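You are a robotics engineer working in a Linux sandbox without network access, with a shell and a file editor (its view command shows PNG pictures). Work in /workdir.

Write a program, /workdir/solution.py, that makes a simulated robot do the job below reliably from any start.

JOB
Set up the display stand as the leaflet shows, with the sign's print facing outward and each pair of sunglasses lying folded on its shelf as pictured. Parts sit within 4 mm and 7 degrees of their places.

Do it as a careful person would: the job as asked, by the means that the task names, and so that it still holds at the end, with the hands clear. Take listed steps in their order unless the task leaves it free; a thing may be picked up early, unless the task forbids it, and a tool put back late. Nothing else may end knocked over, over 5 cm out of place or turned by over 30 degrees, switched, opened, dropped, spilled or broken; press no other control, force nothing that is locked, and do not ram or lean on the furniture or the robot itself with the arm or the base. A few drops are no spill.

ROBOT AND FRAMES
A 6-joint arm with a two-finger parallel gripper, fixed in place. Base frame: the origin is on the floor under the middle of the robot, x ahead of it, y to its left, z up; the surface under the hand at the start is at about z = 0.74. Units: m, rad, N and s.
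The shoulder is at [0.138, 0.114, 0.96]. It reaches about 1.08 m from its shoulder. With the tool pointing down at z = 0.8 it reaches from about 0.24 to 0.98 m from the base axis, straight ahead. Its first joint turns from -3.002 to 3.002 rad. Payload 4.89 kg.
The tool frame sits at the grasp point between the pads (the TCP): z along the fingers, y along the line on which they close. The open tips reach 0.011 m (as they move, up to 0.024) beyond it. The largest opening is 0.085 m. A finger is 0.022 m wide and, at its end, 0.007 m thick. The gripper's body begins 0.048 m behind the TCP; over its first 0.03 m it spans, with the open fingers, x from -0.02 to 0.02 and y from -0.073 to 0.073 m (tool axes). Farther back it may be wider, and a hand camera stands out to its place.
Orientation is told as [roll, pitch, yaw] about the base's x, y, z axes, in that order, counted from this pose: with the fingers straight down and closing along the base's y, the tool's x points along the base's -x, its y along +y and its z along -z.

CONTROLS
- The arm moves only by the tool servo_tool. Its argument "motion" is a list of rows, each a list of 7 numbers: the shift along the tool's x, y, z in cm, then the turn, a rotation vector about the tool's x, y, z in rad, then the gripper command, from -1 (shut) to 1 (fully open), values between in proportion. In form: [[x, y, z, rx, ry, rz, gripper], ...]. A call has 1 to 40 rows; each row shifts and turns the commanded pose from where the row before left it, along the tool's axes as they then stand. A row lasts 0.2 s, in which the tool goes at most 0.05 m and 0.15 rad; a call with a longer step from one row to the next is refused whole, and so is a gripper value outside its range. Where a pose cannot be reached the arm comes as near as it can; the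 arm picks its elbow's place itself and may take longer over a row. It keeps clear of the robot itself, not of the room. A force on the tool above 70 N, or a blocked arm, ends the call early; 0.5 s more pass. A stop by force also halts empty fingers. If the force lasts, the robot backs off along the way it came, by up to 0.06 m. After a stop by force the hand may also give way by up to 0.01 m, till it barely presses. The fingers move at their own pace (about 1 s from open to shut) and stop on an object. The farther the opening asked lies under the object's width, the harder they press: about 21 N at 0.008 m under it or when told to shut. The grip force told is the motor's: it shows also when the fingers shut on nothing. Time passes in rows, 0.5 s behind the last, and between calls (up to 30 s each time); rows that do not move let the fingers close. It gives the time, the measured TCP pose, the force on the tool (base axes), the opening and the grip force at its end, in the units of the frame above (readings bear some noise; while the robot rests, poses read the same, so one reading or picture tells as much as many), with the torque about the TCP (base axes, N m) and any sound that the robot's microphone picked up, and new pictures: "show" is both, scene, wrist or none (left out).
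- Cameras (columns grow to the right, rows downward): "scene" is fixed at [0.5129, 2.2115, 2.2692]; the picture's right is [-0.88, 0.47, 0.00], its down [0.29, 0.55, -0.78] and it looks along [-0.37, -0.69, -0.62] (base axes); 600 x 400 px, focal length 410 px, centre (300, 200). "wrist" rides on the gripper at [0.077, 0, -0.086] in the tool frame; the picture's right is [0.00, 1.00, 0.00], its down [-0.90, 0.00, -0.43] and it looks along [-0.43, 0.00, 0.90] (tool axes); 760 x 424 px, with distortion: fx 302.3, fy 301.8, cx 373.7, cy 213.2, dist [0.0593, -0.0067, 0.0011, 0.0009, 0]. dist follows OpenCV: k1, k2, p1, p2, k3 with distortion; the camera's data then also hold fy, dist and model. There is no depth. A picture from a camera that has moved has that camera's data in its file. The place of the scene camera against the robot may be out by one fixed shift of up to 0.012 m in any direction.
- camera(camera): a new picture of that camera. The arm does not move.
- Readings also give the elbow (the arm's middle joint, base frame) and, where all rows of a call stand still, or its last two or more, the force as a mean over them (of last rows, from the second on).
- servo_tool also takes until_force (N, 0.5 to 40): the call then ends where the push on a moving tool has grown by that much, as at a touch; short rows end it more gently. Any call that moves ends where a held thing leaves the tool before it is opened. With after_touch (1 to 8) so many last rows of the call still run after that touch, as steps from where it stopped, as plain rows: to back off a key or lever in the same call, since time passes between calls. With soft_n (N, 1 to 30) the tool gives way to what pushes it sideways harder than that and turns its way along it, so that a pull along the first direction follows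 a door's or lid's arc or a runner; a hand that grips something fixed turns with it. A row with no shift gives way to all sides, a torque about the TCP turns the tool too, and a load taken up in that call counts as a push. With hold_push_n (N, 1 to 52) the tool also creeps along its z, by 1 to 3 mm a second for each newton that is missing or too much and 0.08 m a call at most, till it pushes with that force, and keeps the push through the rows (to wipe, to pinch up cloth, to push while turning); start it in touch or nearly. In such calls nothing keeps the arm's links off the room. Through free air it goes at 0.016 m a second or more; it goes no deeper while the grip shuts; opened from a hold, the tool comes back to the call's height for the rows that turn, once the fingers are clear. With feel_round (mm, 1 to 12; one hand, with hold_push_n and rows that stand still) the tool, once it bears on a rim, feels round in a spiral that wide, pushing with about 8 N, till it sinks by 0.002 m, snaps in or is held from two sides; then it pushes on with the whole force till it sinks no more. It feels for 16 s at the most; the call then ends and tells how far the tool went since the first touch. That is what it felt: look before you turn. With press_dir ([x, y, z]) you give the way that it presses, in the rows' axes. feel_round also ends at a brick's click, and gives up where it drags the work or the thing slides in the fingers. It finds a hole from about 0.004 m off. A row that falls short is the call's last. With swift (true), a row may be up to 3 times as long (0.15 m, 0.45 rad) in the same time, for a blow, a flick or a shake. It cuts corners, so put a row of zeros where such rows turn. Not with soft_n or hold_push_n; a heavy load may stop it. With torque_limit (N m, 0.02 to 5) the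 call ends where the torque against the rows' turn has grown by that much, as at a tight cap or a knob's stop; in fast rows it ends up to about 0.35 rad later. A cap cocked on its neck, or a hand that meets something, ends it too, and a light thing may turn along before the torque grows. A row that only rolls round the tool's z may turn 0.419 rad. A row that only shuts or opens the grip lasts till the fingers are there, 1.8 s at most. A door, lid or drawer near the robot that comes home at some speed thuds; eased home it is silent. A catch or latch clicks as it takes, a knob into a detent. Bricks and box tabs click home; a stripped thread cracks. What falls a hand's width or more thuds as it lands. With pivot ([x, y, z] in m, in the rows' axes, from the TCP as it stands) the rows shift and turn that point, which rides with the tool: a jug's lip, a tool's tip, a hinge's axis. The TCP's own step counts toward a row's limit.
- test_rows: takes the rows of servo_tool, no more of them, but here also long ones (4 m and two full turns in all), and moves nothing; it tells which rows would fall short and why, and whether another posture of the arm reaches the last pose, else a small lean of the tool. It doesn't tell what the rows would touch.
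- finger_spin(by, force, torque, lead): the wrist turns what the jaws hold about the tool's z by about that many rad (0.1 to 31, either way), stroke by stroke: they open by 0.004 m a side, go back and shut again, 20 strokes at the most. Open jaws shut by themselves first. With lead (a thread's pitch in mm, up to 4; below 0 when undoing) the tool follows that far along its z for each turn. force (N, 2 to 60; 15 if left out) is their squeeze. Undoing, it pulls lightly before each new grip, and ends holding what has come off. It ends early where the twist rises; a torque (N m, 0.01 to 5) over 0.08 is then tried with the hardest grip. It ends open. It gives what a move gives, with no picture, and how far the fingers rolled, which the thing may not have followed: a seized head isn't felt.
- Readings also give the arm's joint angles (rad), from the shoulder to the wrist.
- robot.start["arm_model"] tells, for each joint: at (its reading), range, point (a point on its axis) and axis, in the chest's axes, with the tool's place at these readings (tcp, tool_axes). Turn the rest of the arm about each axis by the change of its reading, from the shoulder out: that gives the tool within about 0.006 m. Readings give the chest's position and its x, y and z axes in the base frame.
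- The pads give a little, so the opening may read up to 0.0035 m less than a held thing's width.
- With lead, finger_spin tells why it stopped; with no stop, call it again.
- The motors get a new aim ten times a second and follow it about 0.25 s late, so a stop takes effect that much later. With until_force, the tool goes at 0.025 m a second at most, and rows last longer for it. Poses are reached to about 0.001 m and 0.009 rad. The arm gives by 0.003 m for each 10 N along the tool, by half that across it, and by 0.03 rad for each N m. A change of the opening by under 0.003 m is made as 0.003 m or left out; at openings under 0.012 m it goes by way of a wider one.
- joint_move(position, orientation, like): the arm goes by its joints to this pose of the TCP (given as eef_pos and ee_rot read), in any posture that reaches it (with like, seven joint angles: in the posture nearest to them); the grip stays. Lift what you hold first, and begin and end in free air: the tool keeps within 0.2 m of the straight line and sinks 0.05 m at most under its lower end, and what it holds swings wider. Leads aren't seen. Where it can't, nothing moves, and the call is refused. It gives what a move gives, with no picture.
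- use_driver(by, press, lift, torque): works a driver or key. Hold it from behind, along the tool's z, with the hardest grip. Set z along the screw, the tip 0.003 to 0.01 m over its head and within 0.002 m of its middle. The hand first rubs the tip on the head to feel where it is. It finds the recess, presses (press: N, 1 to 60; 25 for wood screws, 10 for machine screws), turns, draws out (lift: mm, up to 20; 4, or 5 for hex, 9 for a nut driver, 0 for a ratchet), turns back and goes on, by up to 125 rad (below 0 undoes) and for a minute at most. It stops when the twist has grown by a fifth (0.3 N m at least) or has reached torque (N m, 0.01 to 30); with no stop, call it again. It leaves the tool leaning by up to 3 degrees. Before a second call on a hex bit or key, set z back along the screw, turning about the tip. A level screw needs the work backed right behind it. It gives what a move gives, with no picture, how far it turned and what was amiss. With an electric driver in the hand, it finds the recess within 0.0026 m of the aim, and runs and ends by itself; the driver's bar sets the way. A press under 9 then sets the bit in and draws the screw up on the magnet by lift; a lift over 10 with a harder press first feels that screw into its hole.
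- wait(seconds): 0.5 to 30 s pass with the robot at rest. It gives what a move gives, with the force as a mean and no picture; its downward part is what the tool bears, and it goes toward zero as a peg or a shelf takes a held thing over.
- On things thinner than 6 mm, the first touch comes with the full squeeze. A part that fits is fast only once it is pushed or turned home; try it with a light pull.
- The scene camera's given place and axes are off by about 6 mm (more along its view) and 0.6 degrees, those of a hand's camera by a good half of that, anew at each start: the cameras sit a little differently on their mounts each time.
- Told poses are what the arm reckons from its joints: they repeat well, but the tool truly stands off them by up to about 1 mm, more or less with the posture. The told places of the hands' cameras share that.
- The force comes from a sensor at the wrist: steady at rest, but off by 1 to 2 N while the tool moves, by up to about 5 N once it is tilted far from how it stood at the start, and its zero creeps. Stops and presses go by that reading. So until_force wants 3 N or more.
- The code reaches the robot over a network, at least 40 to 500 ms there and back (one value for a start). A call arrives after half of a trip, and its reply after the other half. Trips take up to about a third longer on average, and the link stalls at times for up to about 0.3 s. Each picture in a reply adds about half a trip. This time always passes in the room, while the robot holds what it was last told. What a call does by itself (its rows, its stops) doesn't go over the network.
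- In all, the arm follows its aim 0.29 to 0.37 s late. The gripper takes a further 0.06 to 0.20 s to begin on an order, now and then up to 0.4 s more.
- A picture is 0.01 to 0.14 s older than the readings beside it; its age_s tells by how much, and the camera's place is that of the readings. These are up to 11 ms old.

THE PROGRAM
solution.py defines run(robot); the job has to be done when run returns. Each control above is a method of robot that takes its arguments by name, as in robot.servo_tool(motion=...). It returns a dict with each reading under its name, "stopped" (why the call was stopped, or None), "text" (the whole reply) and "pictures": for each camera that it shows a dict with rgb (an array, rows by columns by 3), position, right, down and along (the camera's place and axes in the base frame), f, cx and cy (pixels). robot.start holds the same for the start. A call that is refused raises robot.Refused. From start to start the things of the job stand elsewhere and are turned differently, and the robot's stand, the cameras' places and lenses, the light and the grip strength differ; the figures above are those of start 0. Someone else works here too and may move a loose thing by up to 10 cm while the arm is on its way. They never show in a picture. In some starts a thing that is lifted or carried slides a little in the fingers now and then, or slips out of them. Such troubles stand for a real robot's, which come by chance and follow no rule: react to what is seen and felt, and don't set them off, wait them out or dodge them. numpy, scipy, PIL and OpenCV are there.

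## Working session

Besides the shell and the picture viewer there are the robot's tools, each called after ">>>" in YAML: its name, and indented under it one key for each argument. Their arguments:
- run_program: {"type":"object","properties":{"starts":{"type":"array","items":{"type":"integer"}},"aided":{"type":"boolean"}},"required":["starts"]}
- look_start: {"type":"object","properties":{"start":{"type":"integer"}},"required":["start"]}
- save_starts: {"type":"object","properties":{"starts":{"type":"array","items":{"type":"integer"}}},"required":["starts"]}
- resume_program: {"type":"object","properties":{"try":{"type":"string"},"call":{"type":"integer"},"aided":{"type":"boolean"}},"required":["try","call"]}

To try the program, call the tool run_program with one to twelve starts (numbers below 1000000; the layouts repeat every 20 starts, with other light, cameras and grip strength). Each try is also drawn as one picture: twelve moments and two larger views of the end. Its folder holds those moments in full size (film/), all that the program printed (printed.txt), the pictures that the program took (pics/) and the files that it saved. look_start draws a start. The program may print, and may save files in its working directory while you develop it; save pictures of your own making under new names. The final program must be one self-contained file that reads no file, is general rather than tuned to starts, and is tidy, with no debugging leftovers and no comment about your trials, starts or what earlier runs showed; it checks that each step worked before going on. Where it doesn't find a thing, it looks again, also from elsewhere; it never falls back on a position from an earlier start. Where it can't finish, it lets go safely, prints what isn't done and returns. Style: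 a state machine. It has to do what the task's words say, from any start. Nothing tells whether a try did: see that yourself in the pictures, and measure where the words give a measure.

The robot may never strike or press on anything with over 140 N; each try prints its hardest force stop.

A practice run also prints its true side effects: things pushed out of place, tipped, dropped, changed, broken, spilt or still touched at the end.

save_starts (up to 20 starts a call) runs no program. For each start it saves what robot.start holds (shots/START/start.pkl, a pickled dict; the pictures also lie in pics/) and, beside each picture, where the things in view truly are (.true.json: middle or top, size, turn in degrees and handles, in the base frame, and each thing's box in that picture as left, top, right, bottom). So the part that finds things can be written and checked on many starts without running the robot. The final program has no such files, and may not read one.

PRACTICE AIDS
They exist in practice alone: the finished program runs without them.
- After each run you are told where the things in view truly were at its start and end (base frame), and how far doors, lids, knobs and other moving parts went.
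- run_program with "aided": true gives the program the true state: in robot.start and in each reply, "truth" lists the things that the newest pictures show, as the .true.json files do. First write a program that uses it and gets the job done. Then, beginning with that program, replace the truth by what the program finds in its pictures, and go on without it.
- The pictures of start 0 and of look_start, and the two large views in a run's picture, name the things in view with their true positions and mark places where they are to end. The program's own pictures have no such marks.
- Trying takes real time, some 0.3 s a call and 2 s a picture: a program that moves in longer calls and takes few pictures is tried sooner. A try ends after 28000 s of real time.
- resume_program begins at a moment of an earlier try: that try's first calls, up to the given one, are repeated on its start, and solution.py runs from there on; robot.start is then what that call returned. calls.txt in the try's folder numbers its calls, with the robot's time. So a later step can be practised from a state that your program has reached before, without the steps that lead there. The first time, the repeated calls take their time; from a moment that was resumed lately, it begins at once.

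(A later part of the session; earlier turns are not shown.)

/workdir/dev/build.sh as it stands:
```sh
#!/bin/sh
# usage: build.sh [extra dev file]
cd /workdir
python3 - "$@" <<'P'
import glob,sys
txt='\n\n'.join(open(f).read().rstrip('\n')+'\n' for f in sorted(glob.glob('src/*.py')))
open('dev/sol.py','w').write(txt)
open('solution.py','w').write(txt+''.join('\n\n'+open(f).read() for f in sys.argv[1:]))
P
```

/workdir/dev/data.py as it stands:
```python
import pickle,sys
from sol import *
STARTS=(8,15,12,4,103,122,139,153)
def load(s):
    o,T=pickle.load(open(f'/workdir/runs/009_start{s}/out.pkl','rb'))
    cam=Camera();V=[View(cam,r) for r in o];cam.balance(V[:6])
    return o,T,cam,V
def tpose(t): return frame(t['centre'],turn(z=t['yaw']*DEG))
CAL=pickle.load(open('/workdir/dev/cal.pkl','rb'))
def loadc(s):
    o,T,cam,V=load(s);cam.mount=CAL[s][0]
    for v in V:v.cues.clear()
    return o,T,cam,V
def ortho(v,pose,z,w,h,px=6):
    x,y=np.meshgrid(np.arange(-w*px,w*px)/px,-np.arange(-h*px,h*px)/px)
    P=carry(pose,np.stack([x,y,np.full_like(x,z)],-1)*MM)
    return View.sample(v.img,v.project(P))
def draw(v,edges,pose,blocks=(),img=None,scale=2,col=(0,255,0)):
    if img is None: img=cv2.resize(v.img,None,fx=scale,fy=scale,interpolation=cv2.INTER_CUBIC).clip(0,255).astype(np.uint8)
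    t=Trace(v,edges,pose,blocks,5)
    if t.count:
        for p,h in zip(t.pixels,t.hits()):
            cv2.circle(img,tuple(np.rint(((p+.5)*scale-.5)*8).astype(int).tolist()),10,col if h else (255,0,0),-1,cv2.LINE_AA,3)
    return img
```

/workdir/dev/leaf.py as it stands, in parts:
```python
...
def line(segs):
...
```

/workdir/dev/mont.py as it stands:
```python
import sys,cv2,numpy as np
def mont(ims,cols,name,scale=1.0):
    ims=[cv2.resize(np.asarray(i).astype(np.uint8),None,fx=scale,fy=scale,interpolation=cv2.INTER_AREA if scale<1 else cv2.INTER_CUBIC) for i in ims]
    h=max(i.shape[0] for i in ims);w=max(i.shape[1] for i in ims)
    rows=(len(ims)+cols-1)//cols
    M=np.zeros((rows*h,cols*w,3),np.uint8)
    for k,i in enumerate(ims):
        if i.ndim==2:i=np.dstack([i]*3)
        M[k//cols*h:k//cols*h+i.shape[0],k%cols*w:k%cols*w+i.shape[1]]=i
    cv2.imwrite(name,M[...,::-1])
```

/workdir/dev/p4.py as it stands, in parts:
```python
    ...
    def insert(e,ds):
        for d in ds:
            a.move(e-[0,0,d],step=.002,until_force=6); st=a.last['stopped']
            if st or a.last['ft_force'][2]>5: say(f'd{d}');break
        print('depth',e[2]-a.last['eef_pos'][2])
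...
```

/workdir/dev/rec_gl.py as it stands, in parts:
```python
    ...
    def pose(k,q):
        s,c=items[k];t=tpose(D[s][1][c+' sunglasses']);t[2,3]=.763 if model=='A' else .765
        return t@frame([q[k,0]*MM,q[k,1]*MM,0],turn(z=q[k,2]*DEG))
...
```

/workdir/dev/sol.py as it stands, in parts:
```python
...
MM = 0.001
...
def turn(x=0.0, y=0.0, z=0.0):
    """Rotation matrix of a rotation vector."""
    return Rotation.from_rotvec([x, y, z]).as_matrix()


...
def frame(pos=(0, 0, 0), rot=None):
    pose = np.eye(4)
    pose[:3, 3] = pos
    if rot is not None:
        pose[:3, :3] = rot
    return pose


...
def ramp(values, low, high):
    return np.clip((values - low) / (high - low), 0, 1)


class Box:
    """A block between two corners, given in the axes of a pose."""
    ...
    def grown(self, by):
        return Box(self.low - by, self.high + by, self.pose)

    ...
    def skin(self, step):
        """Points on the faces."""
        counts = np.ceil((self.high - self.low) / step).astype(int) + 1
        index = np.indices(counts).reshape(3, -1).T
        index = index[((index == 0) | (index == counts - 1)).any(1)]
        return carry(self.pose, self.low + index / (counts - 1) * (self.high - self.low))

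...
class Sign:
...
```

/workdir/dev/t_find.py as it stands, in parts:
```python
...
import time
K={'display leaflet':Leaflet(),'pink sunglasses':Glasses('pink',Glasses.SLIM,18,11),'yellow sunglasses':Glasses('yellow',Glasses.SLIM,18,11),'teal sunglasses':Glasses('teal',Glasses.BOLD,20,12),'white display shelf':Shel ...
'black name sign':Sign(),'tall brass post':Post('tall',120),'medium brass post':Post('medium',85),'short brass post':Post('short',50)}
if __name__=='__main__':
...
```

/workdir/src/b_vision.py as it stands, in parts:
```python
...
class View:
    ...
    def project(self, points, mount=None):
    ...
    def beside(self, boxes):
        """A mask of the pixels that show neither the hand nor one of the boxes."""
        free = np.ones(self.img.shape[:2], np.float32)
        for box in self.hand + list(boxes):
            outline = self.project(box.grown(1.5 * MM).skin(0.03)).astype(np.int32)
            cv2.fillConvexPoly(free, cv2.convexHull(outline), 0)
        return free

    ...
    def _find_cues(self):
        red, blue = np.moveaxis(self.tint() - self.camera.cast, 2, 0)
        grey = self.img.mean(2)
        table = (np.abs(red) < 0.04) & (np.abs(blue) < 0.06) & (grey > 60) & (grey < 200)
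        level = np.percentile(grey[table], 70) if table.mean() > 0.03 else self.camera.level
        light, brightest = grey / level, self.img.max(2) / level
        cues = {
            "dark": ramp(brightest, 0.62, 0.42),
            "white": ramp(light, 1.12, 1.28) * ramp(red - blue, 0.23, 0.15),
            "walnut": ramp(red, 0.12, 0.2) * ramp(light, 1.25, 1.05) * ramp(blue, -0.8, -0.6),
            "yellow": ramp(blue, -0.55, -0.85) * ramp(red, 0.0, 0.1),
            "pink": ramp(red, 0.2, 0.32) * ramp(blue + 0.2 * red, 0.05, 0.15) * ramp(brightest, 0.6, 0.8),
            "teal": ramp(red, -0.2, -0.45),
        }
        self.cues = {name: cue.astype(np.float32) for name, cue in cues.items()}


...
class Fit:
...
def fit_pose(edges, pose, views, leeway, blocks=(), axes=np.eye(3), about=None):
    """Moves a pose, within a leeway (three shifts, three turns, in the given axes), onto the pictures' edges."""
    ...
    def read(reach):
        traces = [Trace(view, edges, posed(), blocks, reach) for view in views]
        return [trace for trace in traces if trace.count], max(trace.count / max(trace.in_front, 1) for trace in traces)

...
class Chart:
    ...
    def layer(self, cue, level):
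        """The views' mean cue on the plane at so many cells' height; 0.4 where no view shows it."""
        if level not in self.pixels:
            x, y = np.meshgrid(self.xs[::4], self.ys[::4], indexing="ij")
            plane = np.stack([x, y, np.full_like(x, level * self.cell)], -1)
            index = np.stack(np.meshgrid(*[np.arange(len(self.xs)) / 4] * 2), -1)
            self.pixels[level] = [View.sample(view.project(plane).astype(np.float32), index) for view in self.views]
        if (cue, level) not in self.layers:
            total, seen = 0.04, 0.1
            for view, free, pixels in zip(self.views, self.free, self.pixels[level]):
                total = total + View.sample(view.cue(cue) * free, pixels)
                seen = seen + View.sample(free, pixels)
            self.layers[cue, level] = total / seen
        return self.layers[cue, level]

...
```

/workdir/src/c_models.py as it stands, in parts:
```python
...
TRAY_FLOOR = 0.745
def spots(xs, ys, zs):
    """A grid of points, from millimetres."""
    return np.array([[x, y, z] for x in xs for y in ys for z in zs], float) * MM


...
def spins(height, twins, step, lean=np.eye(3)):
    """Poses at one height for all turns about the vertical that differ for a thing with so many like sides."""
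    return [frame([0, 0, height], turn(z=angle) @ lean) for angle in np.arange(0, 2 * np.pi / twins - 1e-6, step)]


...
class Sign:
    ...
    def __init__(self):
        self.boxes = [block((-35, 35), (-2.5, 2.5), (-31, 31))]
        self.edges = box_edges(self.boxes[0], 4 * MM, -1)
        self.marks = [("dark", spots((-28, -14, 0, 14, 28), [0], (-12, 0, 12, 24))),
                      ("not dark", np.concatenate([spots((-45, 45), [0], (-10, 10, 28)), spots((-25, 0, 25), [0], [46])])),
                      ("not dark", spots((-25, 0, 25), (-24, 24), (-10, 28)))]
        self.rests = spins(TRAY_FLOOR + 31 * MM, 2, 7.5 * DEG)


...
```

View /workdir/dev/a.png

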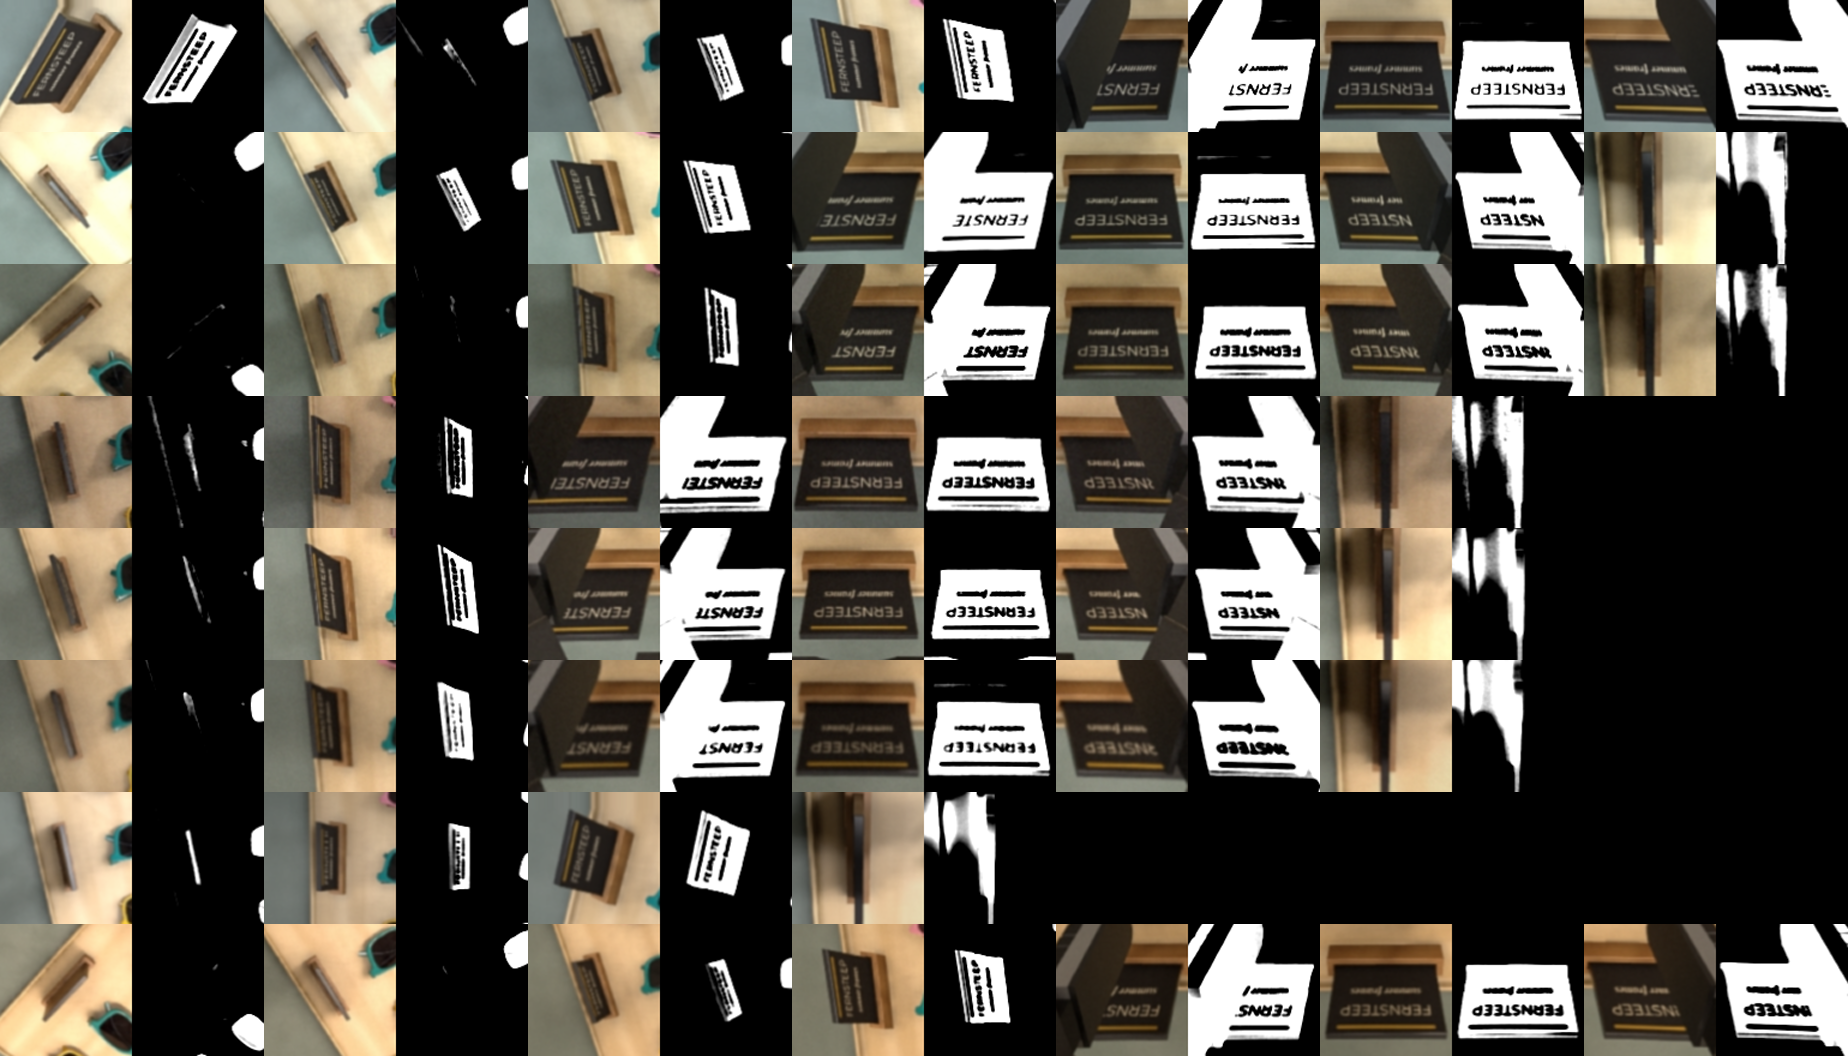

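```bash
cd /workdir && python3 - <<'E'
p='/workdir/src/b_vision.py';s=open(p).read()
s=s.replace("""            outline = self.project(box.grown(1.5 * MM).skin(0.03)).astype(np.int32)
            cv2.fillConvexPoly(free, cv2.convexHull(outline), 0)
""","""            points = box.grown(1.5 * MM).skin(0.015)
            pixels = self.project(points)
            pixels = pixels[(np.abs(pixels - self.centre) < 2 * self.focal).all(1)]
            if len(pixels):
                cv2.fillConvexPoly(free, cv2.convexHull(pixels.astype(np.int32)), 0)
""")
s=s.replace("total, seen = 0.04, 0.1","total, seen = 0.2, 0.5")
s=s.replace("""            "white": ramp""","""            "black": ramp(cv2.erode(brightest, np.ones((4, 4), np.uint8)), 0.75, 0.5),
            "white": ramp""")
open(p,'w').write(s)
p='/workdir/src/c_models.py';s=open(p).read()
a=s.index('        self.marks = [("dark", spots((-28');b=s.index('        self.rests = spins(TRAY_FLOOR + 31')
s=s[:a]+'''        face = spots((-28, -14, 0, 14, 28), [0], (-10, 2, 14, 26))
        self.marks = [("black", face), ("black", face), ("not black", spots((-47, 47), [0], (-10, 10, 28))),
                      ("not black", spots((-25, 0, 25), (-30, 30), (-10, 28)))]
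'''+s[b:]
open(p,'w').write(s)
E
dev/build.sh; python3 dev/t_find.py | grep -v -e medium -e displ
```

```text
8
   pink sun 0.80 d  1 a   0 q0.99 d  1.5 a  0 | 0.53 d323 a-140 q0.20 d325.2 a-142 | 0.53 d 75 a -11 q0.31 d 73.9 a -7
   yellow s 0.79 d  0 a   0 q0.98 d  1.8 a  0 | 0.53 d467 a-140 q0.20 d466.4 a-142 | 0.52 d 73 a   0 q0.34 d 74.4 a -2
   teal sun 0.85 d  2 a   0 q0.93 d  1.3 a  0 | 0.63 d 70 a   8 q0.49 d 72.8 a 11 | 0.59 d 16 a-150 q0.33 d 18.3 a-147
   white di 0.96 d  5 a   2 q0.93 d  1.5 a  0 | 0.94 d  6 a   3 q0.93 d  0.9 a  0 | 0.93 d  5 a   0 q0.93 d  2.0 a  0
   black na 0.87 d  2 a  -1 q0.99 d  1.1 a  0 | 0.76 d474 a -76 q0.23 d474.1 a-85 | 0.76 d1107 a -76 q0.85 d1104.2 a-87
   tall bra 0.88 d  7 a -40 q1.00 d  1.5 a -1 | 0.63 d 23 a -40 q0.71 d 15.7 a -2 | 0.61 d 11 a -40 q1.00 d  1.3 a-16
   short br 0.83 d  6 a -40 q0.98 d  1.0 a  0 | 0.59 d 98 a -40 q0.47 d 86.8 a-11 | 0.58 d810 a -40 q0.65 d808.0 a  0
2.9
15
   black na 0.80 d  4 a  -1 q0.97 d  2.2 a  1 | 0.71 d 13 a -23 q0.41 d 19.2 a -1 | 0.71 d308 a  -1 q0.22 d307.1 a -3
   tall bra 0.83 d  7 a  42 q0.97 d  0.8 a  2 | 0.59 d  9 a  42 q0.97 d  1.1 a  1 | 0.56 d644 a  42 q0.32 d645.0 a 41
   short br 0.80 d  6 a  42 q0.86 d  0.6 a 17 | 0.58 d 97 a  42 q0.51 d 85.9 a-11 | 0.57 d767 a  42 q0.78 d764.9 a -6
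2.5
12
   black na 0.75 d  4 a  -1 q0.88 d  0.7 a  0 | 0.70 d385 a  13 q0.20 d387.6 a 16 | 0.66 d1071 a -83 q0.75 d1071.5 a-79
   tall bra 0.86 d  6 a -45 q0.97 d  0.5 a  0 | 0.60 d 94 a -45 q0.44 d 98.5 a-13 | 0.55 d640 a -45 q0.27 d648.1 a 12
   short br 0.82 d  4 a -45 q0.95 d  0.6 a -2 | 0.58 d104 a -45 q0.46 d 99.3 a-11 | 0.58 d786 a -45 q0.75 d777.5 a-12
2.4
4
   black na 0.83 d  4 a   1 q0.80 d  1.1 a  0 | 0.78 d451 a  -6 q0.18 d446.2 a -5 | 0.74 d302 a   1 q0.06 d302.3 a -4
   tall bra 0.89 d  6 a -45 q0.99 d  0.4 a -1 | 0.65 d 21 a -45 q0.98 d  0.3 a  0 | 0.59 d 11 a -45 q0.98 d  0.6 a  0
   short br 0.85 d  4 a -45 q0.92 d  0.5 a -1 | 0.58 d199 a -45 q0.47 d192.8 a-18 | 0.58 d779 a -45 q0.75 d770.7 a -5
2.5
103
   black na 0.83 d  3 a-172 q1.00 d  1.5 a-179 | 0.76 d380 a-104 q0.14 d373.7 a-113 | 0.72 d 13 a   0 q0.57 d 11.3 a  0
   tall bra 0.55 d660 a   6 q0.26 d661.0 a-14 | 0.55 d619 a   6 q0.26 d625.6 a-14 | 0.55 d283 a   6 q0.34 d298.3 a-19
   short br 0.58 d638 a   6 q0.31 d638.5 a  2 | 0.58 d770 a   6 q0.48 d773.9 a-22 | 0.58 d600 a   6 q0.27 d607.4 a  9
2.5
122
   black na 0.81 d  5 a  -1 q0.97 d  2.2 a  0 | 0.71 d435 a-121 q0.17 d432.6 a-118 | 0.68 d 11 a -16 q0.97 d  2.1 a  0
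   tall bra 0.89 d  4 a -45 q0.99 d  0.6 a  1 | 0.69 d 20 a -45 q0.99 d  0.8 a  0 | 0.63 d 12 a -45 q0.96 d  0.6 a-15
   short br 0.84 d  5 a -45 q0.82 d  1.0 a  4 | 0.58 d106 a -45 q0.50 d101.7 a -4 | 0.57 d792 a -45 q0.33 d791.8 a-33
2.5
139
   black na 0.84 d  4 a   6 q0.95 d  4.4 a  0 | 0.76 d431 a   0 q0.18 d430.1 a -3 | 0.72 d 17 a -15 q0.89 d  4.4 a  1
   tall bra 0.88 d  5 a -42 q0.98 d  1.3 a -4 | 0.72 d 10 a -42 q0.98 d  1.6 a -4 | 0.68 d 22 a -42 q0.99 d  0.4 a -4
   short br 0.85 d  4 a -42 q0.91 d  1.2 a  0 | 0.58 d111 a -42 q0.38 d105.7 a 23 | 0.57 d221 a -42 q0.47 d216.7 a-10
2.5
153
   black na 0.74 d1076 a -92 q0.69 d1075.4 a-91 | 0.72 d  6 a  -2 q0.89 d  0.7 a  0 | 0.72 d428 a  -2 q0.20 d430.6 a  0
   tall bra 0.87 d 10 a -45 q0.96 d  2.9 a -4 | 0.70 d  7 a -45 q0.97 d  2.7 a -3 | 0.58 d 96 a -45 q0.34 d 94.9 a-41
   short br 0.87 d  8 a -45 q0.85 d  1.8 a  2 | 0.58 d 97 a -45 q0.54 d 85.4 a  0 | 0.57 d595 a -45 q0.21 d602.5 a  3
2.7
```

```bash
cd /workdir && ls runs/008_start1 runs/009_start8; head -c 1500 runs/007_start1/calls.txt; echo; tail -5 runs/007_start1/calls.txt; python3 - <<'E'
import pickle
o=pickle.load(open('/workdir/runs/007_start1/out.pkl','rb'))
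print(type(o),len(o))
r=o[3]
print({k:v for k,v in r.items() if k not in('pictures','truth')})
E
cat dev/p5.py
```

```text
runs/008_start1:
calls.txt
film
film.png
out.pkl
pics
printed.txt
solution.py

runs/009_start8:
calls.txt
film
film.png
out.pkl
pics
printed.txt
solution.py
1 1.0 s servo_tool
2 3.6 s servo_tool
3 4.9 s servo_tool
4 6.0 s servo_tool
5 7.8 s servo_tool
6 9.1 s servo_tool
7 10.8 s servo_tool
8 11.9 s servo_tool
9 14.1 s servo_tool
10 15.6 s servo_tool
11 16.6 s servo_tool
12 19.7 s servo_tool
13 20.9 s servo_tool
14 22.0 s servo_tool
15 23.2 s servo_tool
16 24.3 s servo_tool
17 25.9 s servo_tool
18 27.4 s servo_tool
19 29.1 s servo_tool
20 30.6 s servo_tool
21 31.9 s servo_tool
22 33.2 s servo_tool
23 34.5 s servo_tool
24 36.9 s servo_tool
25 39.5 s servo_tool
26 40.7 s servo_tool
27 41.8 s servo_tool
28 43.2 s servo_tool
29 46.2 s servo_tool
30 47.7 s servo_tool
31 48.8 s servo_tool
32 50.0 s servo_tool
33 51.3 s servo_tool
34 53.0 s servo_tool
35 54.1 s servo_tool
36 56.3 s servo_tool
37 57.9 s servo_tool
38 59.0 s servo_tool
39 61.9 s servo_tool
40 63.3 s servo_tool
41 64.4 s servo_tool
42 65.6 s servo_tool
43 66.7 s servo_tool
44 68.3 s servo_tool
45 69.8 s servo_tool
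46 71.5 s servo_tool
47 73.0 s servo_tool
48 74.2 s servo_tool
49 75.5 s servo_tool
50 76.8 s servo_tool
51 79.3 s servo_tool
52 81.6 s servo_tool
53 82.9 s servo_tool
54 84.0 s servo_tool
55 85.6 s servo_tool
56 88.2 s servo_tool
57 89.7 s servo_tool
58 90.8 s servo_tool
59 92.0 s servo_tool
60 93.3 s servo_tool
61 95.2 s servo_tool
62 96.2 s servo_tool
63 98.4 s servo_tool
64 100.1 s servo_tool
65 101.2 s servo_tool
66 103.8 s servo_tool
67 105.5 s servo_tool
68 106.6 s servo_tool
69 107.8 s servo_tool
70 108.8 s servo_tool
71 110.5 s servo_tool
72 112.0 s servo
170 286.9 s servo_tool
171 289.0 s servo_tool
172 290.5 s servo_tool
173 291.8 s servo_tool
174 292.9 s servo_tool
<class 'list'> 16
{'stopped': None, 'text': "t: 164.9\neef_pos: [0.5315, -0.1323, 0.8949]\nee_rot: [-0.007, 0.002, 2.196]\nft_force: [-0.6, -0.3, 0.0]\nmean force: [-0.68, -0.34, -0.06]\ntorque: [0.04, -0.09, 0.0]\ngrip_width: 0.04\nfinger_force: 0.1\njoint angles: [-0.553, 0.148, 0.0, 2.094, 2.248, 1.566, -2.749]\nelbow: [0.117, -0.0272, 1.3798]\njoints allow a turn about the tool's z of: [5.76, -0.175]\nchest position: [0.0001, 0.0001, 0.9599]\nchest axes: [[1.0, 0.0, 0.0], [0.0, 1.0, 0.0], [0.0, 0.0, 1.0]]", 't': 164.9, 'eef_pos': [0.5315, -0.1323, 0.8949], 'ee_rot': [-0.007, 0.002, 2.196], 'ft_force': [-0.6, -0.3, 0.0], 'mean force': [-0.68, -0.34, -0.06], 'torque': [0.04, -0.09, 0.0], 'grip_width': 0.04, 'finger_force': 0.1, 'joint angles': [-0.553, 0.148, 0.0, 2.094, 2.248, 1.566, -2.749], 'elbow': [0.117, -0.0272, 1.3798], "joints allow a turn about the tool's z of": [5.76, -0.175], 'chest position': [0.0001, 0.0001, 0.9599], 'chest axes': [[1.0, 0.0, 0.0], [0.0, 1.0, 0.0], [0.0, 0.0, 1.0]], 'tag': 'done sign'}
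def ext(w): return .011+np.sqrt(.05715**2-(w/2-.0054)**2)-.0435
def run(robot):
    a=Arm(robot); out=[]
    def snap(tag):
        a.last=robot.servo_tool(motion=[[0,0,0,0,0,0,a.g]],show='wrist'); out.append(dict(a.last,tag=tag))
    def say(t):
        r=a.last; print(t,r['eef_pos'],r['ft_force'],r['torque'],r['grip_width'],r['finger_force'],[l for l in r['text'].split('\n') if l.split(':')[0] not in r and 'joints allow' not in l])
    def trim(p,R=None):
        a.move(p,R)
        if np.linalg.norm(a.last['eef_pos']-a.p)>.0006:
            R=a.R;a.sync();a.move(p,R)
    by=np.radians(125.8); B=np.array([.5200,-.2222,.7677]); Rb=Rot.from_euler('z',by).as_matrix()
    off=np.array([-.0006,.0008,0]); gy=np.radians(-145); Rg=Rot.from_euler('z',gy).as_matrix()
    for name,xy,L,h,dx in(('yellow',(.363,-.536),.05,(-.056,-.05),0),('teal',(.317,-.469),.085,(.056,.004),0),('pink',(.268,-.4),.12,(-.056,.058),-.036)):
        w=.041 if dx else .025
        c=np.array([*xy,.745])+off; g=c+Rg@[dx,0,ext(w)+.007]
        a.move([*a.p[:2],.97]); a.move([*g[:2],.97],down(gy)); a.grip(.085); trim(c+[0,0,.11]); snap('pre '+name)
        a.grip(.06); a.move(g+[0,0,.03]); a.move(g,step=.005,until_force=5); say('at'); snap('at '+name); a.grip(0); say('grip'); snap('grip '+name)
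        a.move(g+[0,0,.025],step=.005); a.move([*g[:2],.97]); say('up')
        e=B+Rb@[h[0]+dx,h[1]-.0046,L-.02+.004+ext(w)+.007]
        a.move([*e[:2],.97],down(by)); trim(e+[0,0,.02]); snap('over '+name); trim(e+[0,0,.006]); say('over')
        a.move(e-[0,0,.006],step=.002,until_force=3); say('down'); print('dz',a.last['eef_pos'][2]-e[2]); snap('down '+name)
        a.grip(.058); say('open'); a.move(a.p+[0,0,.09]); a.sync(); snap('done '+name)
    def look(t,d,yw,tl,tag):
        R=down(yw,np.radians(25.5)-tl)
        cam=np.array(t)-R@CAM_ALONG*d
        a.move(cam-R@CAM_P,R);snap(tag)
    a.grip(.085);a.move([*a.p[:2],1.0])
    look(B+[0,0,.08],.26,by-np.pi/2,0,'end')
    look(B+[0,0,.08],.3,by-np.pi,0.9,'end')
    pickle.dump(out,open('out.pkl','wb'))
```

```bash
cd /workdir && python3 - <<'E'
import sys;sys.path.insert(0,'dev')
from data import *
from mont import mont
ims=[]
for s in (8,4):
  o,T,cam,V=loadc(s)
  t=tpose(T['black name sign'])
  v=V[[r['tag'] for r in o].index('teal sunglasses')]
  F=fit_pose(Sign().edges,t,[v],[.002,.002,.0005,0,0,.03],[Box([-.1,-.1,0],[.1,.1,.764],frame([*t[:2,3],0]))])
  im=ortho(v,F.pose@frame(rot=turn(x=np.pi/2)),2.5,45,40,8).copy()
  for z in range(-30,31,10): cv2.line(im,(0,320-z*8),(20,320-z*8),(255,0,0))
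  for x in range(-40,41,10): cv2.line(im,(360+x*8,0),(360+x*8,20),(255,0,0))
  ims.append(im)
mont(ims,2,'dev/a.png')
E
```

```text
(no output)
```

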